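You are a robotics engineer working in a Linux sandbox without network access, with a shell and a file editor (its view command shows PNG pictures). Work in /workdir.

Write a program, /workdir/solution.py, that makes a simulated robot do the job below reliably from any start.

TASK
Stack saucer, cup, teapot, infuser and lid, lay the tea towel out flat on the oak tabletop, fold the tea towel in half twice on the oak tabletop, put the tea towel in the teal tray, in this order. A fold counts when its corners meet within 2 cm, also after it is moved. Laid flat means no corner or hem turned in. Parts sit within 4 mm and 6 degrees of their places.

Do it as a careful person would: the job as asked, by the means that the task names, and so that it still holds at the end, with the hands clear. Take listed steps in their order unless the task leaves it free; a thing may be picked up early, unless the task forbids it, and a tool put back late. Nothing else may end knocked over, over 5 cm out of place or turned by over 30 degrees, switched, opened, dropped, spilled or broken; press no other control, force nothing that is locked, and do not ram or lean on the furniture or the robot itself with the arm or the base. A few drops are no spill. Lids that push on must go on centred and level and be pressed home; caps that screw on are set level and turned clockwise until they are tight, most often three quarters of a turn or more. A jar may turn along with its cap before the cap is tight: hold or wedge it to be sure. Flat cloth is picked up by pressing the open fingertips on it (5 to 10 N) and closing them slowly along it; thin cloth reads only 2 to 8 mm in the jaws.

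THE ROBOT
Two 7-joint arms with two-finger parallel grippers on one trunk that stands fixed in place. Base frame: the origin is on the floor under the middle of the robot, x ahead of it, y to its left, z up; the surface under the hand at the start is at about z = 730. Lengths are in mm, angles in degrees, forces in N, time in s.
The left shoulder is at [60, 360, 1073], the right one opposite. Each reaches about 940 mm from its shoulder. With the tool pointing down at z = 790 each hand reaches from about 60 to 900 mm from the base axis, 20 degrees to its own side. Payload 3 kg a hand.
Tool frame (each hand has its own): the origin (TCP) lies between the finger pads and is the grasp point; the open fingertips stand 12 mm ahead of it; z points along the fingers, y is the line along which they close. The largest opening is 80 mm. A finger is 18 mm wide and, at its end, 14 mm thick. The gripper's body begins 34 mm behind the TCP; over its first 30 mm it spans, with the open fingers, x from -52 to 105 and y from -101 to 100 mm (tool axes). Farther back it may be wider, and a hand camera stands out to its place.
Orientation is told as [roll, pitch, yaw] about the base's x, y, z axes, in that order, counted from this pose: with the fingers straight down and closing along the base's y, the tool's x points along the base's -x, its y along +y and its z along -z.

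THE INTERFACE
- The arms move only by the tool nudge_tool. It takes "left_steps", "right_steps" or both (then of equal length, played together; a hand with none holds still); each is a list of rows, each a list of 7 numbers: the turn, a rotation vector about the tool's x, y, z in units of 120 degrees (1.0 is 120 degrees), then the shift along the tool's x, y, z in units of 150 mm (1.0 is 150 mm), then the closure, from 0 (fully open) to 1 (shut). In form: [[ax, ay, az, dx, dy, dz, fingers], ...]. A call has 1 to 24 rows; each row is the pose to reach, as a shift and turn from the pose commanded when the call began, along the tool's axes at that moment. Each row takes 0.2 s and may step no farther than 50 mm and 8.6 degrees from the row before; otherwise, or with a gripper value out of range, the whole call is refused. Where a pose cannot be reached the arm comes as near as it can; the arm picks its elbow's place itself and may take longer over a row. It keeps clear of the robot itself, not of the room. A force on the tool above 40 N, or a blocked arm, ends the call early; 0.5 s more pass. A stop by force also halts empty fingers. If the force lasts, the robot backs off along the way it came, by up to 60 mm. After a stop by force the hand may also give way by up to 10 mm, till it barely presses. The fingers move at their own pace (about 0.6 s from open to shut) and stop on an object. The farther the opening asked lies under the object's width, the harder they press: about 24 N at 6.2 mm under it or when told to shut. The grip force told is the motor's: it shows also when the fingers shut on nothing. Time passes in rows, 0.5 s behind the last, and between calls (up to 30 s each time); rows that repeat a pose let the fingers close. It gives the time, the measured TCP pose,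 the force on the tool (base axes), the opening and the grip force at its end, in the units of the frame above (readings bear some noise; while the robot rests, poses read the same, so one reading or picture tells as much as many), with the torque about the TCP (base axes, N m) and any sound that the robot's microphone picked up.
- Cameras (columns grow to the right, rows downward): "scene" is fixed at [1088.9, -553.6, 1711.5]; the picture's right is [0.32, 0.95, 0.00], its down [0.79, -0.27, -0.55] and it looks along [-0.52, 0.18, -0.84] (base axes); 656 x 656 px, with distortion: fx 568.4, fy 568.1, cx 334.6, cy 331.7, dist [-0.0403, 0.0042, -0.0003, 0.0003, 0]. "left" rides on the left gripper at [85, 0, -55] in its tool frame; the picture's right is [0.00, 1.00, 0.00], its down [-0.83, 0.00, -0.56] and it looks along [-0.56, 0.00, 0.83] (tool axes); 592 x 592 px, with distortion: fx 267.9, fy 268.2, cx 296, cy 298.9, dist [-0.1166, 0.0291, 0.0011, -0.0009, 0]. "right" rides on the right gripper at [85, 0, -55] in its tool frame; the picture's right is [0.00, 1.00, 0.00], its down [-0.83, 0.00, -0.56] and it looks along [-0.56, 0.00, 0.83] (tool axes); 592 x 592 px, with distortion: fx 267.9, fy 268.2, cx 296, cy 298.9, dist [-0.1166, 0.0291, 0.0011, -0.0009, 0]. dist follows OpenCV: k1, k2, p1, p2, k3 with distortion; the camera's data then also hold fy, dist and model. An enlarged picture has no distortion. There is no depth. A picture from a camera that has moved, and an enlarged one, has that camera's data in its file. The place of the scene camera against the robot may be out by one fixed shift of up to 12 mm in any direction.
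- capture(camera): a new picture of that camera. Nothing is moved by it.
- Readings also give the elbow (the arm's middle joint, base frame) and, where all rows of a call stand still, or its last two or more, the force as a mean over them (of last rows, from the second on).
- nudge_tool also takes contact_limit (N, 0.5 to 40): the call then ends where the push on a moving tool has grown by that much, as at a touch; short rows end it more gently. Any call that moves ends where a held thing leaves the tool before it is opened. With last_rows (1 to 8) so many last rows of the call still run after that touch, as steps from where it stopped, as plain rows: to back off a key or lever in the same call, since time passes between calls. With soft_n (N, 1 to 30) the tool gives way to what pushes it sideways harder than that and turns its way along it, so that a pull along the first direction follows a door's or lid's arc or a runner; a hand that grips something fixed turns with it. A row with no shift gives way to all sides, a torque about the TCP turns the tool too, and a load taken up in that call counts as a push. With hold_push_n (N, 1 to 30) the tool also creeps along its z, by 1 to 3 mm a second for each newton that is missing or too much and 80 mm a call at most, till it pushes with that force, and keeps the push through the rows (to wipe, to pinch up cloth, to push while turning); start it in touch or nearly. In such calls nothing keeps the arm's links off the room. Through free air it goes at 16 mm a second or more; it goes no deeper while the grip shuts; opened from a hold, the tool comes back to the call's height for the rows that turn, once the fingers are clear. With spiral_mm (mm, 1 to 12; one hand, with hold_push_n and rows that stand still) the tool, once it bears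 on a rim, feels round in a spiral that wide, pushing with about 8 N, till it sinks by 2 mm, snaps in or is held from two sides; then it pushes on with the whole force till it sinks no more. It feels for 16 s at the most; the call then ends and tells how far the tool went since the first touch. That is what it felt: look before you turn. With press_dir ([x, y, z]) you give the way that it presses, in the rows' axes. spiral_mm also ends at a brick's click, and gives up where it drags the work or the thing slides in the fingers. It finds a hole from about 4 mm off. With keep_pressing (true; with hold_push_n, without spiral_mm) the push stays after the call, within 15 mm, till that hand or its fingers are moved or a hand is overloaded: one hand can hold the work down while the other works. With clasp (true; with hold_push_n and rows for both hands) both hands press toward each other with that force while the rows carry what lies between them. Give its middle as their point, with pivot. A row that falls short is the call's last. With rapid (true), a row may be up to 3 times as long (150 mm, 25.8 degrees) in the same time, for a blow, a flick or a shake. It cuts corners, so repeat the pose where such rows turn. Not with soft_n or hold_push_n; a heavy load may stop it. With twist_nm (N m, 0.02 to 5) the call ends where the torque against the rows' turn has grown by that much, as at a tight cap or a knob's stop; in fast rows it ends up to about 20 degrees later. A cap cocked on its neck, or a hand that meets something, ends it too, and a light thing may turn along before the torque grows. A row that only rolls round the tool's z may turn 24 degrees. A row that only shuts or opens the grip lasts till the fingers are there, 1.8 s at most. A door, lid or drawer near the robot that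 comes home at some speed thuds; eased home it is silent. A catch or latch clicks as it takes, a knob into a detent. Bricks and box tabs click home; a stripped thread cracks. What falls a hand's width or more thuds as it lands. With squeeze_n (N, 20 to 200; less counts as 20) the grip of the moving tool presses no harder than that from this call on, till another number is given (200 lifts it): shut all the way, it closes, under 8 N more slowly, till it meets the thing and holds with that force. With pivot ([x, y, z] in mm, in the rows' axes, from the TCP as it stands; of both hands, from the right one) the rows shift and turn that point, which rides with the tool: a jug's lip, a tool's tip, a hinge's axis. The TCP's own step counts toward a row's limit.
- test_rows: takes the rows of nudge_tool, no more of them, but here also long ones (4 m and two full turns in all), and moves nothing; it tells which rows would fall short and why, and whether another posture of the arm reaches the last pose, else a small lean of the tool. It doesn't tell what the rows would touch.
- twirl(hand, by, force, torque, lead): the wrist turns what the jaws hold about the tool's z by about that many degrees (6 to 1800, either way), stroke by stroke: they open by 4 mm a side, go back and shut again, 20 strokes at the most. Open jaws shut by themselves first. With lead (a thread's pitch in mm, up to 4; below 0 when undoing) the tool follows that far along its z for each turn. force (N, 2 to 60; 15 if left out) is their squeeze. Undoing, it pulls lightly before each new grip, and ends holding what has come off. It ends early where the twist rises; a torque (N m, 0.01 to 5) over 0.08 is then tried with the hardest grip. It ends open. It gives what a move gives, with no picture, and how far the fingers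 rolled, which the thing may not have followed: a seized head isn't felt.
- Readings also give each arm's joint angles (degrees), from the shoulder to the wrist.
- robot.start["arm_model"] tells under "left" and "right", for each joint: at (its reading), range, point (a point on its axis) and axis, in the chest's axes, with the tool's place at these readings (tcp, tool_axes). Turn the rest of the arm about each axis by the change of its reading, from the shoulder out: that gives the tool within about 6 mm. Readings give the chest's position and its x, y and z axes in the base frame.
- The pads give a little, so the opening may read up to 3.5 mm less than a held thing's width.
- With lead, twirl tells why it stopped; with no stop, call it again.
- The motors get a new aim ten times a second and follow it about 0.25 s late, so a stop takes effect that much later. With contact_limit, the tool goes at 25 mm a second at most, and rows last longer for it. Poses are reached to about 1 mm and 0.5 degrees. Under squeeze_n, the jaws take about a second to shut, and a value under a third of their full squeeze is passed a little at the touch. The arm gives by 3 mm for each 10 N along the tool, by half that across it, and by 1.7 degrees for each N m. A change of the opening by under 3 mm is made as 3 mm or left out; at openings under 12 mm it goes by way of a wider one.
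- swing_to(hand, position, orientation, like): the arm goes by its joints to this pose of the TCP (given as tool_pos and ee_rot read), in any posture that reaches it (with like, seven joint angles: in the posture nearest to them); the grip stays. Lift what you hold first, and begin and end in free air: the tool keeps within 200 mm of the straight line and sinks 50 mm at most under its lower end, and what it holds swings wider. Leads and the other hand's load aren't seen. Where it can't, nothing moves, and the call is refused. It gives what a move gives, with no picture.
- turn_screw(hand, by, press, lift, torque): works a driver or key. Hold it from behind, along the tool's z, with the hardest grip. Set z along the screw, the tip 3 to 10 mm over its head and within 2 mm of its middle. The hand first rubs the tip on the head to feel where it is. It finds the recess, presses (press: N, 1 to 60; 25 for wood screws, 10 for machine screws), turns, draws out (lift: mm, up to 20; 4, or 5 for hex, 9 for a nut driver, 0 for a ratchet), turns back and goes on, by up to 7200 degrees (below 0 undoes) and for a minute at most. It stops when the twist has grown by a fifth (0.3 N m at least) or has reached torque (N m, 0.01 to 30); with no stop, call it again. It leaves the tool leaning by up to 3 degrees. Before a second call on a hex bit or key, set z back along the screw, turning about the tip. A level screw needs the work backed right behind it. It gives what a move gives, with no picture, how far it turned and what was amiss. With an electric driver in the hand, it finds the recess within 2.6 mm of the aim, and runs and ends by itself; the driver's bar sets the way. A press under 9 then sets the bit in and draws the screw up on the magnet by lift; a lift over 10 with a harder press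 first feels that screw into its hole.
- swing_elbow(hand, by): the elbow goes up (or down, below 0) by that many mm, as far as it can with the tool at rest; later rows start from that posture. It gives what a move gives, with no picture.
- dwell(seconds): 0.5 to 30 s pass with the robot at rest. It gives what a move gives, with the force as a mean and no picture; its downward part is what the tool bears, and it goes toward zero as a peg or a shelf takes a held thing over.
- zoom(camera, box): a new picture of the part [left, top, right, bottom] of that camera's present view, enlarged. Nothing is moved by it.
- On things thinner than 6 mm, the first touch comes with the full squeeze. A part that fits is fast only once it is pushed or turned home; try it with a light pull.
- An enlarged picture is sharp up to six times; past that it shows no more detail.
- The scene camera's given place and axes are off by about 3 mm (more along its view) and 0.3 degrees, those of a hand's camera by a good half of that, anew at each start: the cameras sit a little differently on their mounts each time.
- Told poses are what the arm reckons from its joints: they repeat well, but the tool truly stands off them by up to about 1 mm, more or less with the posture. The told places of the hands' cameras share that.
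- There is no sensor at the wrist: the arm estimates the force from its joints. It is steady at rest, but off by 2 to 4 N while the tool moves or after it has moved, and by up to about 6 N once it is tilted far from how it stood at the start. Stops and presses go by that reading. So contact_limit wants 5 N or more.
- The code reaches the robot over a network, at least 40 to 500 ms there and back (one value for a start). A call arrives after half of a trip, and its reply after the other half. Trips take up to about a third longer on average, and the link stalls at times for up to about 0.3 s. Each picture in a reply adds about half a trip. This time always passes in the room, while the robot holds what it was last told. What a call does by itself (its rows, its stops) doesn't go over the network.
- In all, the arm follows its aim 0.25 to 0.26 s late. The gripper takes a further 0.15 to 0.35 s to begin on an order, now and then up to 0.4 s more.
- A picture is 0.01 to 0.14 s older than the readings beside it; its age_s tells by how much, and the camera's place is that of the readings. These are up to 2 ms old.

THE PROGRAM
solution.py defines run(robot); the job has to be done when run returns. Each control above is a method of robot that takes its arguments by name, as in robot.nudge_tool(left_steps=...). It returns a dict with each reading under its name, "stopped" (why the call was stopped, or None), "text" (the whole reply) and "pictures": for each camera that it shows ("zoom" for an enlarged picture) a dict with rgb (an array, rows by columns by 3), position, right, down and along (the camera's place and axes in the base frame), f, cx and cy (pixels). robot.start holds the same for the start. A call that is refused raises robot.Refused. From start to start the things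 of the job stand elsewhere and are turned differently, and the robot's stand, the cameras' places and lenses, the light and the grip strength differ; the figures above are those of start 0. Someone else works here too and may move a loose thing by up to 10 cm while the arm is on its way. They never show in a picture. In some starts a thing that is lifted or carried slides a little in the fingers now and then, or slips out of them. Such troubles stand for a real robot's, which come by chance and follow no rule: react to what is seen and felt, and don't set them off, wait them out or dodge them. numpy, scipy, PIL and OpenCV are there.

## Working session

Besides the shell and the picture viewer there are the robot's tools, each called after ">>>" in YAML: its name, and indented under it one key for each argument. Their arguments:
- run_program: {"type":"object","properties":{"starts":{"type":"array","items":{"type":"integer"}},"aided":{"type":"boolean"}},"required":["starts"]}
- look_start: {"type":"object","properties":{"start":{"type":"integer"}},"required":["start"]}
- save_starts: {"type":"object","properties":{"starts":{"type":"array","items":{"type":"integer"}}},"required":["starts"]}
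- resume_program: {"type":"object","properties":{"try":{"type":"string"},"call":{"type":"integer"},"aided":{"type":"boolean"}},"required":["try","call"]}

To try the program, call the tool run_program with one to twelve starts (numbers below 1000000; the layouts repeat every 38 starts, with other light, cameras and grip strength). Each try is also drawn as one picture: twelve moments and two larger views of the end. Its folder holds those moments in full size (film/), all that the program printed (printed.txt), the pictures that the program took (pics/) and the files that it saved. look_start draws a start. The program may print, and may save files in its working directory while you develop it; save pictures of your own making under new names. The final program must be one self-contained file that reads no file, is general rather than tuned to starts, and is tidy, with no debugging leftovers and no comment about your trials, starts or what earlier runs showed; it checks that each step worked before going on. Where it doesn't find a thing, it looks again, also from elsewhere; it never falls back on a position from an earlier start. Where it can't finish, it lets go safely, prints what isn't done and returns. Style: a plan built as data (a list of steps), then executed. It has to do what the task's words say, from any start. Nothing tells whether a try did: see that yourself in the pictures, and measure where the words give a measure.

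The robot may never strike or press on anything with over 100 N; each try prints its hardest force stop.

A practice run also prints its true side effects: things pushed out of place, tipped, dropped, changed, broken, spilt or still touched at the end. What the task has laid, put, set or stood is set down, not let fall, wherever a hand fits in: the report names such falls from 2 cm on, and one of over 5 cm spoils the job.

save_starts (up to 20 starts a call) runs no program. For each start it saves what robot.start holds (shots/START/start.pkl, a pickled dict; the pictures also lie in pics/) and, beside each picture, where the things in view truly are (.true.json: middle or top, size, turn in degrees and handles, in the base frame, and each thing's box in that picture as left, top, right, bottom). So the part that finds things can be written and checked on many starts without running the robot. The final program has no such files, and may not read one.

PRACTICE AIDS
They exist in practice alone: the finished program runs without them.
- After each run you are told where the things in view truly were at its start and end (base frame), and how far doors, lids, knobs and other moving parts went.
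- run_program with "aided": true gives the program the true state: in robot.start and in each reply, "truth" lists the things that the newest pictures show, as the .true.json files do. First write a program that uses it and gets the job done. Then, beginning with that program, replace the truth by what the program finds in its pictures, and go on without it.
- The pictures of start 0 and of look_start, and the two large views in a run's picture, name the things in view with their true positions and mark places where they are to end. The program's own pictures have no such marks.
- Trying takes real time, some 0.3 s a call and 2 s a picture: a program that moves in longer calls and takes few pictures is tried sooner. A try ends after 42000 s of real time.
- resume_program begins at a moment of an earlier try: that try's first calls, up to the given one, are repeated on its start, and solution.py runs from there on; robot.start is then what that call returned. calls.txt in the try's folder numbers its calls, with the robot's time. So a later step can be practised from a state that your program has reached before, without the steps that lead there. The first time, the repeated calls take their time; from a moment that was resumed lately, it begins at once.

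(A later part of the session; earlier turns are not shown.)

```bash
cd /workdir; tail -c 1700 dev/towel.py; cat dev/main.py dev/hooks.py dev/e42.py dev/dev_main.py dev/dbg.py
```

```text
nds + 1, None
    if len(job.free_hands()) < 2:
        keeper = take_short_edge(job)
    elif not (job.respread < 2 and take_far_edge(job) or job.respread == 0 and take_two(job, short_edges(job.outline))):
        job.respread = 0
        take_anywhere(job, job.outline)
        keeper = take_short_edge(job)
    spread(job, keeper)
    draw_onto_table(job)


def lies_flat(job):
    """Looks at the towel from right above and tells whether it lies on the tabletop with nothing turned in."""
    job.outline = see_towel(job, closely=True)
    frame, size = job.outline.box(job.table.angle)
    corners, deepest = job.outline.dents(frame, size)
    note('flat', job.table.local(frame.centre), frame.angle - job.table.angle, size, corners, deepest, job.outline.bluntness(frame, size), 'towel')
    on_top = job.table.outside(TABLE_HALF, job.outline.rim).max() < 6.0 and clear_of_trays(job, job.outline.rim).min() > -6.0
    straight = np.all(size > TOWEL - 6.0) and corners.max() < 18.0 and deepest < 13.0
    return on_top and straight and job.outline.bluntness(frame, size).max() < 13.0


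def lay_flat(job):
    """Opens the towel out once, from however it lies or hangs, and checks it."""
    stuck = sum(isinstance(failure, Stuck) for failure in job.failures[-2:]) == 2
    if stuck or len(job.failures) > 3 or job.crease is not None:
        job.crease = None
        set_down_cloth(job)
    if len(job.free_hands()) == 2:
        job.failures.clear()
        release(job, [hand for hand in HANDS if job.rig.gap[hand] < OPEN], OPEN)
        job.outline = job.outline or see_towel(job)
    open_out(job)
    if not lies_flat(job):
        raise Failed("a corner or hem of the towel is turned in")


# ---------------------------------------------------------------- the plan

@dataclass
class Step:
    """What is to be done, by which action, how often it may be tried, and how many steps to go back if it fails."""
    what: str
    action: object
    tries: int
    back: int = 0


PLAN = [
    Step("find the table and the things on it", survey, 2),
    Step("stand the cup on the saucer", partial(stack, part=CUP, base=SAUCER), 4),
    Step("stand the teapot on the cup", partial(stack, part=TEAPOT, base=CUP), 4),
    Step("put the infuser in the teapot", partial(stack, part=INFUSER, base=TEAPOT), 4),
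    Step("put the lid on the infuser", partial(stack, part=LID, base=INFUSER), 4),
    Step("find where the teal tray leaves room", see_tray, 1),
    Step("lay the tea towel out flat", lay_flat, 16),
    Step("fold the tea towel in half", fold_across, 5, back=1),
    Step("fold the tea towel in half again", fold_again, 4, back=2),
    Step("put the tea towel in the teal tray", put_away, 3, back=3),
]


def leave(job):
    """Sets down whatever the hands still hold and takes them clear."""
    for action in (set_down_cloth, lambda job: job.park("left"), lambda job: job.park("right")):
        try:
            action(job)
        except (Failed, job.rig.robot.Refused) as failure:
            print("While leaving:", failure)


def run(robot):
    job, index, tries = Job(robot), 0, [0] * len(PLAN)
    begin(job)
    while index < len(PLAN) and tries[index] < PLAN[index].tries and go_on(job, PLAN[index]):
        step = PLAN[index]
        tries[index] += 1
        try:
            step.action(job)
            index = again(job, index + 1, tries)
        except Exception as failure:
            note('FAILED', step.what, failure, job.rig.reading['time_s']); crash(failure)
            job.failures.append(failure)
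            if isinstance(failure, Lost):
                break
            index -= step.back
    leave(job)
    for step in PLAN[index:]:
        print("Not done:", step.what)

WALL = time.time()
CAP = [55, 75]
CYCLE = [0]
LOOP = True
def begin(job): JOB.append(job); vary()
def go_on(job, step):
    note('STEP', step.what, job.rig.reading['time_s'], int(time.time() - WALL))
    return time.time() - WALL < CAP[step.action is not lay_flat] * 60
def study(job): pass
def crash(failure):
    if not isinstance(failure, Failed):
        import traceback; log(traceback.format_exc())
def vary():
    global SCOOP, SCOOP_IN
    b = (START + CYCLE[0]) % 2
    SCOOP, SCOOP_IN = (replace(SCOOP, gap=44.0, narrow=18.0), 10.0) if b else (replace(SCOOP, gap=40.0, narrow=16.0), 6.0)
    note('VARIANT', 'AB'[b])
def again(job, index, tries):
    if index == len(PLAN) and LOOP and START >= 0:
        note('DONE', job.rig.reading['time_s']); CYCLE[0] += 1; vary(); tries[:] = [0] * len(PLAN)
        return 6
    return index

RUN = int(re.search(r'(\d+)_start', os.getcwd()).group(1))
def shot(job):
    x, y = np.clip(View(job.rig.robot.start['pictures']['scene']).project(np.array(truth(job.rig, 'tea towel')['centre'], float)), 85, 570)
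    job.rig.call('zoom', camera='scene', box=[int(x - 60), int(y - 60), int(x + 60), int(y + 60)])
def run(robot):
    try:
        job = Job(robot); JOB.append(job); setup(job); rig = job.rig
        rig.gap = dict(left=54.0, right=54.0)
        poses = {h: (rig.aim[h][0] - UP * 60.0, rig.aim[h][1]) for h in HANDS}
        C = np.array(truth(rig, 'tea towel')['own_corners'], float).mean(0)
        hem, cre = sorted(HANDS, key=lambda h: norm(poses[h][0] - C))
        job.crease = heading(poses[cre][0] - poses[hem][0])
        pinned, h, push = [(False, 60.0, 9.0), (True, 50.0, 9.0), (False, 90.0, 9.0), (False, 30.0, 9.0), (True, 50.0, 16.0)][(RUN - 73) % 5]
        note('VARIANT', pinned, h, push)
        grip = replace(TWO_LAYERS, push=push)
        lay, tilt = plan_fold(job, SECOND_FOLD.size[0], SECOND_FOLD.path, partial(boarding_cost, job), TILT)
        miss(job, 'before')
        pinch(job, {cre: poses[cre]}, TWO_LAYERS); miss(job, 'crease')
        if pinned: touch_down(job, {hem: poses[hem]}, grip.gap); bear(job, [hem], 5.0)
        p = rig.aim[cre][0]; toward = -bearing(job.crease)
        rig.play([{cre: (p + UP * h + toward * (180.0 - np.sqrt(180.0 ** 2 - h ** 2)),)}], step=20.0, persist=2)
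        miss(job, 'tent'); rig.capture(hem)
        if not pinned: touch_down(job, {hem: poses[hem]}, grip.gap)
        gather(job, [hem], grip); miss(job, 'hem')
        rig.play([{cre: (p + UP * 20.0,), hem: (rig.aim[hem][0] + UP * 20.0,)}], step=20.0, persist=2)
        job.crease = float(lay.onward())
        lay_fold(job, lay, tilt, SECOND_FOLD)
        job.towel = lay.at(0.0, 55.0)
        job.outline = see_towel(job, closely=True)
        check_fold(job, SECOND_FOLD.size)
    except Exception:
        import traceback; log(traceback.format_exc())

_run = run
def run(robot):
    try: _run(robot)
    except Exception:
        import traceback; log(traceback.format_exc())


# ---- development only
import os, pickle, re, sys
START = int(re.search(r'start(\d+)', os.getcwd()).group(1)) if re.search(r'start(\d+)', os.getcwd()) else -1
LOG = open('log.txt', 'a', buffering=1) if START >= 0 else sys.stdout
TRUTH = {}
JOB = []
NCALL = [0]
def log(*a): print(*a, file=LOG)
def r1(v): return np.round(np.asarray(v, float), 1).tolist()
STD = ('time_s', 'left_', 'right_', 'chest', 'left joints', 'right joints')
_call = Rig.call
def _logged(self, control, **kw):
    t = time.time()
    if not TRUTH:
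        for th in self.robot.start.get('truth') or []: TRUTH[th['name']] = th
    rep = _call(self, control, **kw); NCALL[0] += 1
    for th in rep.get('truth') or []: TRUTH[th['name']] = th
    s = '#%d %s' % (NCALL[0], control)
    if control in ('nudge_tool', 'swing_to', 'dwell'):
        for h in HANDS:
            if h+'_steps' in kw or kw.get('hand') == h:
                s += ' %s[%d] %s %s F%s w%.1f/%.0f' % (h[0].upper(), len(kw.get(h+'_steps', [])), rep[h+'_tool_pos'], rep[h+'_ee_rot'], rep.get(h+'_mean force', rep[h+'_wrist_force']), rep[h+'_width'], rep[h+'_finger_force'])
                if len(kw.get(h+'_steps', [])) > 6 or control == 'swing_to': s += ' q' + str(np.round(rep[h+'_joint angles']).astype(int).tolist()).replace(' ', '')
        s += ' t=%s' % rep['time_s']
    else: s += ' %s' % kw.get('camera', '')
    if control == 'test_rows' and not any('would fall' in k for k in rep): return rep
    if control in ('capture', 'zoom'):
        pic = list(rep['pictures'].values())[0]
        os.makedirs('shots', exist_ok=True)
        cv2.imwrite('shots/%03d.png' % NCALL[0], np.asarray(pic['rgb'])[..., ::-1])
        pickle.dump(dict(pic={k: v for k, v in pic.items() if k != 'rgb'}, truth=dict(TRUTH), camera=kw['camera'], control=control,
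                         cast=self.cast.get(kw['camera']), reading={k: v for k, v in self.reading.items() if k not in ('pictures', 'text', 'truth', 'arm_model')}), open('shots/%03d.pkl' % NCALL[0], 'wb'))
    extra = [l for l in rep.get('text', '').split('\n') if l and not l.startswith(STD)] if control not in ('capture', 'zoom') else []
    log(s, 'real=%.0f' % (time.time()-t), ('STOP ' + str(rep['stopped'])) if rep.get('stopped') else '', *[e for e in extra if e != rep.get('stopped')])
    return rep
Rig.call = _logged
def truth(rig, name):
    if not TRUTH:
        for th in rig.robot.start.get('truth') or []: TRUTH[th['name']] = th
    return TRUTH[name]
def corners(rig, say=True):
    t = truth(rig, 'tea towel'); C = np.array(t['own_corners'])
    if say: log('   towel', C.astype(int).tolist(), t['lies_open'], t['top_z'], 'sides', [int(norm(C[i]-C[(i+1) % 4])) for i in range(4)])
    return C

NAMES = dict(saucer='blue-rimmed saucer', cup='wide teacup', teapot='little teapot', infuser='tea infuser', lid='teapot lid')
def fmt(a):
    if isinstance(a, Part):
        t = TRUTH.get(NAMES[a.name])
        if not t: return a.name
        c = np.array(t['centre'], float)-(14*bearing(t['yaw']) if a is CUP else 0)
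        return '%s[true %s y%d t%d]' % (a.name, r1(c), t['yaw'], t['tilt'])
    if isinstance(a, Placing): return 'foot%s tilt%s h%.0f' % (r1(a.foot), r1(np.degrees(a.axis[:2])), a.handle)
    if isinstance(a, Frame): return 'frame%s %.1f' % (r1(a.centre[:2]), a.angle)
    if isinstance(a, View): return ''
    if isinstance(a, Outline): return 'outline(%.0f%% sure %.2f)' % (a.area/TOWEL.prod()*100, a.sure.mean())
    if isinstance(a, str) and a == 'towel':
        t = TRUTH.get('tea towel')
        if not t or not JOB or not JOB[0].table: return a
        return 'TRUE%s %s' % (str([np.round(JOB[0].table.local(c)).astype(int).tolist() for c in t['own_corners']]).replace(' ', ''), t['lies_open'])
    if isinstance(a, str) and a == 'low' and 'tea towel' in TRUTH:
        C = np.array(TRUTH['tea towel']['own_corners']); i = np.argsort(C[:, 2]); return 'LOW%d%s next+%d' % (i[0], str(C[i[0]].astype(int).tolist()).replace(' ', ''), C[i[1], 2] - C[i[0], 2])
    if isinstance(a, str) and a == 'held' and 'tea towel' in TRUTH:
        C = np.array(TRUTH['tea towel']['own_corners']); rig = JOB[0].rig
        return ' '.join('%s:c%d@%d' % (h[0], np.argmin(norm(C - rig.pose(h)[0])), norm(C - rig.pose(h)[0]).min()) for h in HANDS) + ' sides' + str([int(norm(C[i] - C[(i + 1) % 4])) for i in range(4)]).replace(' ', '')
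    if isinstance(a, (float, np.floating)): return '%.2f' % a
    if isinstance(a, np.ndarray): return str(r1(a))
    if isinstance(a, (tuple, list)): return '(' + ' '.join(fmt(x) for x in a) + ')'
    return str(a)
def note(*a): log('   >', *[fmt(x) for x in a])
```

```bash
cd /workdir; cat dev/job.py
```

```text
# ---------------------------------------------------------------- the workplace

RANKS = np.array([0, 1, 2, 3, 5, 7, 10, 15, 22, 32, 50, 80, 120, 200])


class Failed(Exception):
    """A step did not come out as it should."""


class Stuck(Failed):
    """The arms find no way to go on from where they are."""


class Lost(Failed):
    """A thing is nowhere on the table, so trying again is of no use."""


class Job:
    """The robot together with what it has found out about the table."""

    def __init__(self, robot):
        self.rig = Rig(robot)
        self.table = self.tray = self.tea_tray = None
        self.placings, self.homes, self.under = {}, {}, {}
        self.towel = self.outline = self.crease = None
        self.cornered, self.rounds, self.respread, self.winding = set(), 0, 0, 0.0
        self.failures = []

    def holds(self, hand):
        return self.rig.gap[hand] < 13.0 and self.rig.width(hand) > 0.6

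    def free_hands(self):
        return [hand for hand in HANDS if not self.holds(hand)]

    def posts(self, skip=()):
        """What stands on the table, as upright cylinders: x, y, radius, top."""
        posts = [(0.0, 0.0, 0.0, 0.0)]
        for part, placing in self.placings.items():
            if part not in skip:
                posts.append((*placing.foot[:2], part.radius, placing.foot[2] + part.height))
                posts += [(*(placing.foot + bearing(placing.handle) * r)[:2], 8.0, placing.foot[2] + h + 6.0)
                          for r, h in part.limbs]
        for frame, half, height in ((self.tray, TRAY_HALF, TRAY_RIM), (self.tea_tray, TEA_TRAY_HALF, TEA_TRAY_RIM)):
            if frame:
                rim = frame.grid(*half, half[0] / 8)
                posts += [(*p[:2], 6.0, TABLE_Z + height) for p in (*rim[0], *rim[-1], *rim[:, 0], *rim[:, -1])]
        return np.array(posts)

    def clearance(self, p, axes, gap, posts):
        """How far the hand stays from the posts, from the table and from whatever lies beyond its far edge."""
        points = hand_points(p, axes, gap)
        beside = norm(points[:, None, :2] - posts[:, :2]) - posts[:, 2]
        room = min(np.maximum(beside, points[:, None, 2] - posts[:, 3]).min(),
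                   points[-len(HAND_BODY):, 2].min() - TABLE_Z)
        return min(room, TABLE_HALF[0] - self.table.local(points)[:, 0].max()) if self.table else room

    def pose_cost(self, hand, p, axes, gap, posts):
        """The arm's strain in a pose plus a cost for coming near anything, the other arm included if it is busy."""
        cost = strain(hand, p, axes)
        if cost < IMPOSSIBLE:
            room = self.clearance(p, axes, gap, posts)
            cost += 10.0 * lacking(room, 25.0) + (room < 4.0) * IMPOSSIBLE
            arm = posed_balls(other(hand), *self.rig.aim[other(hand)])
            balls = posed_balls(hand, p, axes)
            cost += crowding(balls, arm if self.holds(other(hand)) else arm[-1:]) + column_cost(balls)
        return cost

    def turn_cost(self, hand, p, axes):
        """A small cost for the turn of the wrist that the way to a pose takes."""
        here, now = self.rig.aim[hand]
        return abs(wrist_roll(hand, p, yaw_of(axes)) - wrist_roll(hand, here, yaw_of(now))) / 30.0

    def way(self, hand, p, axes, gap):
        """The poses of the lowest way to a pose that passes over everything."""
        here, now = self.rig.aim[hand]
        posts = self.posts()
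        for floor in np.arange(TABLE_Z + 60.0, TABLE_Z + 330.0, 40.0):
            start, goal = ((at_height(q, max(q[2], floor)), r) for q, r in ((here, now), (p, axes)))
            poses = self.rig.route(hand, start, goal, gap, 8)
            if all(self.clearance(q, r, OPEN, posts) > 25.0 for q, r, _ in poses):
                break
        return [start, *self.rig.route(hand, start, goal, gap), (p, axes)]

    def legs_to(self, goals):
        """The legs that take empty hands to poses, given as {hand: (position, axes, gap)}."""
        ways = {hand: self.way(hand, *goal) for hand, goal in goals.items()}
        return [dict(zip(ways, poses), rows=0) for poses in zip(*ways.values())] + [{hand: () for hand in goals}]

    def go(self, goals):
        if not self.rig.play(self.legs_to(goals), persist=2):
            raise Stuck("the way of the " + " and the ".join(goals) + " hand was barred")

    def go_to_best(self, options):
        """Takes a hand to the cheapest option (cost, hand, position, axes) that a dry run finds a way to."""
        options = sorted((option for option in options if option[0] < IMPOSSIBLE), key=lambda option: option[0])
        for rank in RANKS[RANKS < len(options)]:
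            _, hand, p, axes = options[rank]
            self.park(other(hand))
            if self.rig.can(self.legs_to({hand: (p, axes, OPEN)})):
                self.go({hand: (p, axes, OPEN)})
                return hand
        raise Failed("no hand gets to where it could look from")

    def park(self, *hands):
        """Takes those of these hands that are free out of the way, and brings an elbow back that has drifted."""
        goals = {}
        for hand in self.free_hands():
            self.rig.unflip(hand)
        for hand in hands:
            angle = 50.0 if hand == "left" else -50.0
            p = at_height(SHOULDER[hand] + bearing(angle) * 350.0, 1090.0)
            if not self.holds(hand) and norm(self.rig.aim[hand][0] - p) > 20.0:
                goals[hand] = (p, tool_axes(angle), OPEN)
        for _ in range(3):
            if not goals or self.rig.can(self.legs_to(goals)):
                break
            self.rig.raise_elbows(*HANDS)
            for hand in self.free_hands():
                self.back_away(hand)
        if goals:
            self.rig.play(self.legs_to(goals), persist=3)
        for hand, (p, axes, _) in goals.items():
            if norm(self.rig.aim[hand][0] - p) > 200.0:
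                raise Stuck("the way of the %s hand was barred" % hand)
            if norm(self.rig.aim[hand][0] - p) > 5.0 or self.rig.twisted(hand):
                self.rig.swing(hand, p, axes, EASY_POSTURE)

    def back_away(self, hand):
        """Moves a hand a little, the way that takes its arm farthest from the other one."""
        rig, posts, options = self.rig, self.posts(), []
        (p, axes), arm = rig.aim[hand], posed_balls(other(hand), *self.rig.aim[other(hand)])
        room = min(self.clearance(p, axes, rig.gap[hand], posts) - 1.0, 20.0)
        for angle, far, up in product(np.arange(0.0, 360.0, 30.0), (70.0, 130.0), (0.0, 60.0, 140.0)):
            q = p + bearing(angle) * far + UP * up
            pose = (q, axes if far < 100.0 else leant_for_reach(hand, q, yaw_of(axes)))
            rows = [row[hand] for row in rig.samples([{hand: pose}], 30.0, 15.0)]
            if all(self.clearance(*row, posts) > room for row in rows):
                options.append((strain(hand, *pose) - np.mean([arm_gap(posed_balls(hand, *row[:2]), arm) for row in rows]), pose))
        options.sort(key=lambda option: option[0])
        for rank in RANKS[RANKS < len(options)]:
            if rig.can([{hand: options[rank][1]}]):
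                rig.move(hand, options[rank][1])
                return

    def look(self, target, distance):
        """A picture of a point from above, by the hand that gets there best."""
        posts, options = self.posts(), []
        for hand, yaw, lean in product(self.free_hands(), np.arange(0.0, 360.0, 20.0), (-17.0, -8.0, 0.0, 10.0, 20.0, 30.0)):
            axes = tool_axes(yaw, lean)
            p = target - axes @ (unit((-0.3, 0.0, 1.0)) * distance + CAMERA_AT)
            cost = self.pose_cost(hand, p, axes, OPEN, posts) + self.turn_cost(hand, p, axes) + (lean + 17.0) / 2
            options.append((cost + norm(p - self.rig.aim[hand][0]) / 60.0, hand, p, axes))
        return self.capture(self.go_to_best(options))

    def hover(self, target, distance, hands=HANDS, last=None):
        """Takes a hand over a point, so that its wrist can turn half round there, to about the yaw last."""
        posts, options = self.posts(), []
        for hand, yaw, lean in product(hands, np.arange(0.0, 360.0, 15.0), (0.0, -12.0, 12.0, -24.0, 24.0)):
            pair = [tool_axes(yaw + half_turn, lean, azimuth(hand, target)) for half_turn in (180.0, 0.0)]
            p = target - pair[0][:, 2] * distance
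            cost = sum(self.pose_cost(hand, p, axes, OPEN, posts) for axes in pair) + abs(lean)
            cost += self.turn_cost(hand, p, pair[0]) + (0.0 if last is None else abs(wrap(yaw - last)) / 10.0)
            options.append((cost + norm(p - self.rig.aim[hand][0]) / 60.0, hand, p, pair[0]))
        return self.go_to_best(options)

    def turn_half_round(self, hand):
        """Two looks half a turn apart cancel how the camera sits on its mount."""
        p, axes = self.rig.aim[hand]
        roll = np.copysign(90.0, wrist_roll(hand, p, yaw_of(axes)))
        self.rig.move(hand, (p, axes @ turn(UP, roll)), (p, axes @ turn(UP, 2 * roll)), (), swing=20.0)

    def capture(self, camera):
        """A picture in white light; a camera's first one of the tabletop tells its colour cast."""
        view = self.rig.capture(camera)
        if self.table and camera not in self.rig.cast:
            cast = colour_cast(view, self.table)
            if cast is not None:
                self.rig.cast[camera] = cast
                view.tones -= cast
        return view


def see_tray(job):
    """Finds the teal tray again, since it may have been moved."""
    views = []
    for place in (job.tray.centre, job.table.at(-60.0, -220.0), job.table.at(60.0, -240.0)):
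        views.append(job.look(place, 400.0))
        tray = find_tray(views, job.table, tealness, TRAY_HALF, TRAY_RIM)
        if tray:
            note('tray seen', tray, job.tray)
            job.tray = tray
            return
    raise Failed("the teal tray was not found")


def survey(job):
    """Finds the table, the trays and the tea things."""
    rig = job.rig
    views = [rig.view(camera, picture) for camera, picture in rig.robot.start["pictures"].items()]
    job.table = job.table or find_table(views)
    if job.table is None:
        job.park(*HANDS)
        views += [rig.capture("scene")] + [job.look(np.array([520.0, y, TABLE_Z]), 420.0) for y in (-250.0, 250.0)]
        job.table = find_table(views)
    if job.table is None:
        raise Failed("the table was not found")
    views = [job.look(job.table.at(-60.0, v), 400.0) for v in (-220.0, 240.0)]
    job.table = find_table(views + [rig.view("scene", rig.robot.start["pictures"]["scene"])]) or job.table
    for u, v in ((40.0, 280.0), (-60.0, 0.0), (-150.0, 300.0), (60.0, -240.0)):
        views.append(job.look(job.table.at(u, v), 370.0))
        job.tray = find_tray(views, job.table, tealness, TRAY_HALF, TRAY_RIM)
        job.tea_tray = find_tray(views, job.table, brownness, TEA_TRAY_HALF, TEA_TRAY_RIM)
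        job.placings = search_parts(views, PARTS, job.table)
        if job.tray and job.tea_tray and len(job.placings) == len(PARTS):
            break
    else:
        raise Failed("a tray or one of the tea things was not found")
    for part in (CUP, TEAPOT):
        job.placings[part].handle = handle_heading(views, part, job.placings[part])
    job.capture("scene")
    job.towel = job.table.at(-60.0, 0.0)
```

```bash
cd /workdir; cat dev/core.py
```

```text
import re
import time
from contextlib import suppress
from dataclasses import dataclass, replace
from functools import partial
from itertools import combinations, product

import cv2
import numpy as np
from scipy import ndimage, optimize
from scipy.spatial.transform import Rotation

HANDS = ("left", "right")
TABLE_Z = 730.0
UP = np.array([0.0, 0.0, 1.0])
TOOL_DOWN = np.diag([-1.0, 1.0, -1.0])
SHOULDER = {"left": np.array([60.0, 360.0, 1073.0]), "right": np.array([60.0, -360.0, 1073.0])}
CAMERA_AT = np.array([85.0, 0.0, -55.0])
CAMERA_AXES = np.array([[0.0, 1.0, 0.0], [-0.8281, 0.0, -0.5606], [-0.5606, 0.0, 0.8281]])
TIP = 12.0
OPEN = 80.0
HAND_BODY = np.array([(x, y, z) for x in (-35, 35) for y in (-101, -50, 0, 50, 101) for z in (-34, -100)]
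                     + [(x, y, z) for x in (-52, 70, 105) for y in (-22, 22) for z in (-34, -85)]
                     + [(55 * np.cos(a), 55 * np.sin(a), z) for a in np.arange(8) * np.pi / 4 for z in (-140, -210)])
BALLS = np.array([50.0, 50.0, 42.0, 55.0, 62.0, 65.0, 60.0, 60.0, 65.0, 70.0, 105.0])
WRIST, ELBOW = 5, 8
LEANS = np.array(sorted(np.arange(-36.0, 66.0, 4.0), key=abs))
EASY_POSTURE = [-30.0, -42.0, -20.0, 148.0, -14.0, 70.0, 12.0]
IMPOSSIBLE = 1e4


# ---------------------------------------------------------------- geometry

def norm(v):
    return np.linalg.norm(v, axis=-1)


def unit(v):
    v = np.asarray(v, float)
    return v / np.maximum(norm(v), 1e-9)[..., None]


def wrap(angle, period=360.0):
    return (angle + period / 2) % period - period / 2


def heading(v):
    return np.degrees(np.arctan2(v[..., 1], v[..., 0]))


def bearing(angle):
    angle = np.radians(angle)
    return np.stack([np.cos(angle), np.sin(angle), 0.0 * angle], -1)


def lacking(value, wanted, scale=10.0):
    """A cost that grows as a value falls short of what is wanted."""
    return (np.maximum(wanted - value, 0.0) / scale) ** 2


def ramp(x, low, high):
    return np.clip((x - low) / (high - low), 0.0, 1.0)


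def at_height(p, z):
    return np.asarray(p, float) * [1.0, 1.0, 0.0] + UP * z


def turn(axis, angle):
    x, y, z = unit(axis)
    cross = np.array([[0.0, -z, y], [z, 0.0, -x], [-y, x, 0.0]])
    return np.eye(3) + np.sin(np.radians(angle)) * cross + (1 - np.cos(np.radians(angle))) * cross @ cross


def tipped(axis):
    """The shortest turn that takes the vertical to this axis."""
    return turn((-axis[1], axis[0], 0.0), np.degrees(np.arccos(np.clip(axis[2], -1, 1))))


def angle_between(a, b):
    return float(np.degrees(Rotation.from_matrix(a.T @ b).magnitude()))


def tool_axes(yaw, lean=0.0, toward=None):
    """Fingers down at this yaw, then leant so that they point toward the given heading."""
    toward = yaw if toward is None else toward
    return turn(bearing(toward - 90), lean) @ turn(UP, yaw) @ TOOL_DOWN


def yaw_of(axes):
    """The yaw that tool_axes was given for these axes."""
    return heading(tipped(-axes[:, 2]).T @ axes[:, 1]) - 90.0


def other(hand):
    return "left" if hand == "right" else "right"


def azimuth(hand, p):
    return heading(p - SHOULDER[hand])


def wrist_roll(hand, p, yaw):
    """How far the last joint stands from the middle of its range at this yaw (it ends at 164)."""
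    return wrap(yaw - azimuth(hand, p) - (45.0 if hand == "right" else -45.0))


def wrist_centre(hand, p, pointing):
    """Where the arm's wrist is when the fingers point this way at p."""
    forearm = unit(bearing(azimuth(hand, p - 207.0 * pointing)) - 0.3 * UP)
    return p - 207.0 * pointing - 88.0 * unit(forearm - pointing * np.sum(forearm * pointing, -1, keepdims=True))


def spare_reach(hand, p, pointing=-UP):
    """How far the arm is from being fully stretched or fully bent."""
    distance = norm(wrist_centre(hand, p, pointing) - SHOULDER[hand])
    return np.minimum(distance - 228.0, 712.0 - distance)


def strain(hand, p, axes):
    """A cost that grows as a pose nears the limits of the arm and is huge beyond them."""
    spare = (spare_reach(hand, p, axes[:, 2]) / 40.0, (160.0 - abs(wrist_roll(hand, p, yaw_of(axes)))) / 30.0)
    return sum(30.0 * lacking(x, 1.0, 1.0) + (x < 0) * IMPOSSIBLE for x in spare)


def pointing_for_reach(hand, p, aside=0.0):
    """The way the tool points at p with the least lean along the arm, and whether it reaches at all."""
    p, leans = p[..., None, :], np.radians(LEANS)[:, None]
    pointings = unit(bearing(azimuth(hand, p)) * np.sin(leans) - UP * np.cos(leans) + (aside * np.ones(3))[..., None, :])
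    spare = np.minimum(spare_reach(hand, p, pointings), 10.0)
    return np.take_along_axis(pointings, np.argmax(spare, -1)[..., None, None], -2)[..., 0, :], spare.max(-1) > 5.0


def leant_for_reach(hand, p, yaw, aside=0.0):
    return tipped(-pointing_for_reach(hand, p, aside)[0]) @ tool_axes(yaw)


def tool_sides(pointing, yaw):
    """The ways from a tool's axis to its camera and along which it closes."""
    across = unit(np.cross(bearing(yaw), pointing))
    return np.cross(across, pointing), across


def arm_balls(hand, p, pointing, yaw):
    """The middles of balls, with the radii BALLS, that cover the arm from the gripper to the shoulder.

    The wrist's housing stands out to the arm's left.
    """
    shoulder, wrist = SHOULDER[hand], wrist_centre(hand, p, pointing)
    outward, distance = unit(wrist - shoulder), np.clip(norm(wrist - shoulder), 100.0, 718.0)[..., None]
    along = (326.0 ** 2 - 393.0 ** 2 + distance ** 2) / (2 * distance)
    elbow = shoulder + outward * along + unit(UP - outward * outward[..., 2:]) * np.sqrt(326.0 ** 2 - along ** 2)
    body, (camera, across) = p - 66.0 * pointing, tool_sides(pointing, yaw)
    forearm = np.linspace(wrist + 25.0 * unit(np.cross(UP, outward)), elbow, 4)
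    return np.stack(np.broadcast_arrays(body - 62.0 * across, body + 62.0 * across, body + 70.0 * camera, p - 130.0 * pointing,
                                        p - 207.0 * pointing, *forearm, (elbow + shoulder) / 2, shoulder), -2)


def wrist_bend(hand, balls):
    """How far the tool is bent down from the forearm's axis. Bent up, the wrist may flip over on its way back."""
    outward = bearing(azimuth(hand, balls[..., 3, :]))
    forearm, tool = (np.degrees(np.arctan2(np.sum(v * outward, -1), -v[..., 2]))
                     for v in (balls[..., WRIST, :] - balls[..., ELBOW, :], balls[..., 3, :] - balls[..., 4, :]))
    return forearm - tool - 12.0


def chatter_cost(hand, p, pointing=-UP):
    """With its wrist close to the shoulder, an arm is folded up and chatters as it presses."""
    distance = norm((p - 207.0 * pointing - SHOULDER[hand])[..., :2])
    return 60.0 * ramp(485.0 - distance, 0.0, 40.0) + lacking(distance, 450.0, 6.0) + (distance < 375.0) * IMPOSSIBLE


def posed_balls(hand, p, axes):
    return arm_balls(hand, p, axes[:, 2], yaw_of(axes))


def arm_gap(first, second):
    """How far the balls of two arms stay apart; a single point stands for a shoulder."""
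    radii = BALLS[:, None] + BALLS[-second.shape[-2]:]
    return (norm(first[..., :, None, :] - second[..., None, :, :]) - radii).min((-1, -2))


def crowding(first, second):
    """A cost that grows as the two arms near each other."""
    gap = arm_gap(first, second)
    return lacking(gap, 100.0, 12.0) + lacking(gap, 40.0, 3.0) + (gap < 5.0) * IMPOSSIBLE


def column_cost(balls):
    """A cost that grows as a hand nears the columns that the arms stand on."""
    hand = balls[..., :5, :]
    room = np.min([norm((hand - top)[..., :2]) - BALLS[:5] for top in SHOULDER.values()], 0)
    return lacking(np.maximum(room, hand[..., 2] - 1050.0).min(-1), 125.0, 3.0)


def hand_points(p, axes, gap):
    """Points on the outside of the fingers, the gripper, its camera and the wrist."""
    fingers = [(x, side * (gap / 2 + y), z) for x in (-9, 9) for side in (-1, 1)
               for y, z in ((0, TIP), (14, TIP), (22, -15))]
    return p + np.vstack([fingers, HAND_BODY]) @ axes.T


# ---------------------------------------------------------------- cameras

class View:
    """A picture with its camera model. A hand's camera is given the opening of its fingers.

    tones holds redness, yellowness and brightness, all logarithmic so that shade changes only the last.
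    """

    def __init__(self, picture, gap=None):
        self.rgb = np.asarray(picture["rgb"])
        self.origin = np.asarray(picture["position"], float)
        self.axes = np.array([picture["right"], picture["down"], picture["along"]], float)
        self.focal = np.array([picture["f"], picture.get("fy") or picture["f"]], float)
        self.centre = np.array([picture["cx"], picture["cy"]], float)
        dist = picture.get("dist")
        self.dist = np.zeros(5) if dist is None else np.asarray(dist, float)
        self.gap = gap
        r, g, b = np.moveaxis(np.log(cv2.GaussianBlur(self.rgb.astype(np.float32), (0, 0), 0.7) + 4.0), -1, 0)
        self.tones = np.stack([r - g, g - b, (r + g + b) / 3], -1)

    def distort(self, xy):
        k1, k2, p1, p2, k3 = self.dist
        x, y = xy[..., 0], xy[..., 1]
        r2 = np.minimum(x * x + y * y, 6.0)
        k = 1 + r2 * (k1 + r2 * (k2 + r2 * k3))
        return np.stack([x * k + 2 * p1 * x * y + p2 * (r2 + 2 * x * x),
                         y * k + p1 * (r2 + 2 * y * y) + 2 * p2 * x * y], -1)

    def slopes(self, points):
        local = (np.asarray(points, float) - self.origin) @ self.axes.T
        return local[..., :2] / np.maximum(local[..., 2:], 1e-3)

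    def project(self, points):
        return self.distort(self.slopes(points)) * self.focal + self.centre

    def sample(self, image, points):
        """The image's values at these points, and which of them lie in the picture clear of the hand."""
        xy = self.slopes(points)
        pixels = self.distort(xy) * self.focal + self.centre
        seen = np.all((pixels >= 1) & (pixels <= np.array(self.rgb.shape[1::-1]) - 2), -1)
        if self.gap is not None:
            across, down = np.abs(xy[..., 0]), xy[..., 1]
            beside = across * (100.0 - 45.0 * np.clip(down - 0.3, 0, 1)) - self.gap / 2
            seen &= (down < 0.2) | ((down < 0.72) & ((beside < -3.0) | (beside > 22.0 + 45.0 * (down - 0.2))))
        flat = np.clip(pixels, -9, 9999).reshape(-1, 2).astype(np.float32)
        padded = np.resize(flat, (len(flat) // 1024 + 1, 1024, 2))
        values = cv2.remap(image, padded, None, cv2.INTER_LINEAR, borderMode=cv2.BORDER_REPLICATE)
        return values.reshape(-1, *image.shape[2:])[:len(flat)].reshape(seen.shape + image.shape[2:]), seen


# ---------------------------------------------------------------- motion

class Rig:
    """The robot, driven by absolute poses in the base frame."""

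    def __init__(self, robot):
        self.robot = robot
        self.reading = robot.start
        self.aim = {hand: self.pose(hand) for hand in HANDS}
        self.gap = {hand: self.width(hand) if self.width(hand) > 10 else 0.0 for hand in HANDS}
        self.cast = {}

    def call(self, control, **arguments):
        reply = getattr(self.robot, control)(**arguments)
        if "left_tool_pos" in reply:
            self.reading = reply
        return reply

    def pose(self, hand):
        rotation = Rotation.from_euler("xyz", self.reading[hand + "_ee_rot"], degrees=True)
        return np.array(self.reading[hand + "_tool_pos"], float), rotation.as_matrix() @ TOOL_DOWN

    def width(self, hand):
        return float(self.reading[hand + "_width"])

    def force(self, hand):
        return np.array(self.reading.get(hand + "_mean force", self.reading[hand + "_wrist_force"]), float)

    def view(self, camera, picture):
        view = View(picture, self.width(camera) if camera in HANDS else None)
        view.tones -= self.cast.get(camera, 0.0)
        return view

    def capture(self, camera):
        return self.view(camera, self.call("capture", camera=camera)["pictures"][camera])

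    def zoom(self, hand, point, radius):
        """An enlarged picture of the hand's camera that shows so many mm round a point."""
        p, axes = self.pose(hand)
        lens = View(self.robot.start["pictures"][hand])
        local = CAMERA_AXES @ (axes.T @ (point - p) - CAMERA_AT)
        half = float(np.clip(lens.focal[0] * radius * norm(local) / local[2] ** 2, 50, 290))
        middle = np.clip(lens.distort(local[:2] / local[2]) * lens.focal + lens.centre, half, lens.rgb.shape[0] - half)
        box = [int(x) for x in (*(middle - half), *(middle + half))]
        return self.view(hand, self.call("zoom", camera=hand, box=box)["pictures"]["zoom"])

    def samples(self, legs, step, swing):
        """Cuts legs ({hand: (position, axes, gap)}, None = as before) into rows that the arms may take."""
        hands = [hand for hand in HANDS if any(hand in leg for leg in legs)]
        now = {hand: (*self.aim[hand], self.gap[hand]) for hand in hands}
        rows = []
        for leg in legs:
            goal = {}
            for hand in hands:
                wanted = tuple(leg.get(hand, ())) + (None,) * 3
                goal[hand] = tuple(old if new is None else new for old, new in zip(now[hand], wanted))
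            count = leg.get("rows", 1)
            for hand in hands:
                count = max(count, norm(goal[hand][0] - now[hand][0]) / step,
                            angle_between(now[hand][1], goal[hand][1]) / swing)
            count = int(np.ceil(count - 0.01))
            for share in np.arange(1, count + 1) / max(count, 1):
                row = {}
                for hand in hands:
                    (p, axes, gap), (q, goal_axes, goal_gap) = now[hand], goal[hand]
                    spin = Rotation.from_matrix(axes.T @ goal_axes).as_rotvec()
                    row[hand] = (p + (q - p) * share, axes @ Rotation.from_rotvec(spin * share).as_matrix(),
                                 gap + (goal_gap - gap) * share)
                rows.append(row)
            now = goal
        return rows

    def steps(self, hand, rows):
        """A hand's rows as the robot takes them, with turns that go on past half a round."""
        (origin, base), spin, steps = self.aim[hand], np.zeros(3), []
        for p, axes, gap in (row[hand] for row in rows):
            short = Rotation.from_matrix(base.T @ axes).as_rotvec(degrees=True)
            spin = min(short, short - 360.0 * unit(short), key=lambda option: norm(option - spin))
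            closure = np.clip(round(1 - gap / OPEN, 6), 0, 1)
            steps.append([float(v) for v in (*spin / 120.0, *base.T @ (p - origin) / 150.0, closure)])
        return steps

    def near(self, row, slack):
        """Whether the hands stand within so many mm of a row's poses, and a third as many degrees."""
        return all(norm(self.pose(hand)[0] - p) < slack and angle_between(self.pose(hand)[1], axes) < slack / 3.0
                   for hand, (p, axes, _) in row.items())

    def play(self, legs, step=48.0, swing=8.4, persist=0, slack=15.0, **options):
        """Runs the legs and tells whether the hands got to their end.

        A call ends early where soft cloth shifts in the fingers as if it were lost, or where a row falls a little
        short; persist goes on so many times.
        """
        rows = self.samples(legs, step, swing)
        while rows:
            part, rows = rows[:21], rows[21:]
            reply = self.call("nudge_tool", **{hand + "_steps": self.steps(hand, part) for hand in part[0]}, **options)
            lost = re.search(r"row (\d+).*left the tool", reply["stopped"] or "")
            short = re.search(r"as far as the arm can: row (\d+)", reply["text"])
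            exact = self.near(part[-1], 15.0) and not (reply["stopped"] or short or "hold_push_n" in options)
            for hand, (p, axes, gap) in part[-1].items():
                self.aim[hand], self.gap[hand] = (p, axes) if exact else self.pose(hand), gap
            if reply["stopped"] or not self.near(part[-1], slack):
                done = min(int((lost or short or (0, 1))[1]), len(part))
                if not (persist and (lost or short and not reply["stopped"] and self.near(part[done - 1], 30.0))):
                    return False
                rows, persist = self.samples(part[done - bool(lost):] + rows, step, swing), persist - 1
        return True

    def shortfall(self, legs):
        """How badly the arms would miss these legs: the mm by which one row falls short, thrice unless it is the last."""
        gaps = [arm_gap(*(posed_balls(hand, *row.get(hand, self.aim[hand])[:2]) for hand in HANDS))
                for row in [{}] + self.samples(legs, 60.0, 30.0)]
        if min(gaps) < min(-5.0, gaps[0] - 3.0):
            return np.inf
        rows = self.samples(legs, 1500.0, 200.0)[:24]
        reply = self.call("test_rows", **{hand + "_steps": self.steps(hand, rows) for hand in rows[0]})
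        misses = [re.match(r"row (\d+) .*?short by ([\d.]+)", str(reply[key])) for key in reply if "would fall short" in key]
        return sum((float(miss[2]) + 1.0) * (1 if int(miss[1]) == len(rows) else 3) if miss else np.inf for miss in misses)

    def can(self, legs):
        return self.shortfall(legs) == 0

    def swing(self, hand, p, axes, posture):
        """Goes by the joints to a pose in free air, in the posture nearest to the given one, if there is a way."""
        orientation = Rotation.from_matrix(axes @ TOOL_DOWN).as_euler("xyz", degrees=True)
        try:
            self.call("swing_to", hand=hand, position=p.tolist(), orientation=orientation.tolist(), like=posture)
        except self.robot.Refused:
            return
        self.aim[hand] = self.pose(hand)

    def twisted(self, hand):
        """Whether the upper arm has turned about itself, or would as it passes the vertical, and so wound up the shoulder."""
        _, forward, roll = self.reading[hand + "_joint angles"][:3]
        return abs(roll) > 60.0 or (forward < 0.0 and abs(roll - EASY_POSTURE[2]) > 20.0)

    def unflip(self, hand):
        """Turns a wrist back that has flipped over, rising as it does so."""
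        joints, (p, axes) = list(self.reading[hand + "_joint angles"]), self.aim[hand]
        if abs(joints[4]) > 110.0 and joints[5] < 0.0:
            joints[4:6], p = (0.0, 60.0), at_height(p, max(p[2], TABLE_Z + 330.0))
            self.swing(hand, p, leant_for_reach(hand, p, yaw_of(axes)), joints)

    def raise_elbows(self, *hands):
        """Brings elbows that have drifted sideways back up, where the plans expect them."""
        for hand in hands:
            if norm(self.reading[hand + "_elbow"] - posed_balls(hand, *self.aim[hand])[ELBOW]) > 45.0:
                self.call("swing_elbow", hand=hand, by=120.0)

    def settle(self, *hands):
        """Lets the hands come to rest and counts further steps from where they truly are."""
        self.play([{hand: () for hand in hands}])
        for hand in hands:
            self.aim[hand] = self.pose(hand)

    def route(self, hand, start, goal, gap=None, parts=4):
        """Poses from start to goal that keep off the shoulder and turn the wrist the way its joint allows."""
        ends = [(norm(p[:2] - SHOULDER[hand][:2]), azimuth(hand, p), p[2], wrist_roll(hand, p, yaw_of(axes)),
                 *axes[:, 2]) for p, axes in (start, goal)]
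        poses = []
        for radius, angle, z, roll, *pointing in np.linspace(*np.array(ends), parts + 1)[1:-1]:
            p = at_height(SHOULDER[hand] + bearing(angle) * radius, z)
            yaw = roll - wrist_roll(hand, p, 0.0)
            axes = tipped(-unit(pointing)) @ tool_axes(yaw)
            poses.append((p, axes if spare_reach(hand, p, axes[:, 2]) > 4.0 else leant_for_reach(hand, p, yaw), gap))
        return poses + [(*goal, gap)]

    def move(self, hand, *poses, **options):
        return self.play([{hand: pose} for pose in poses], **options)
```

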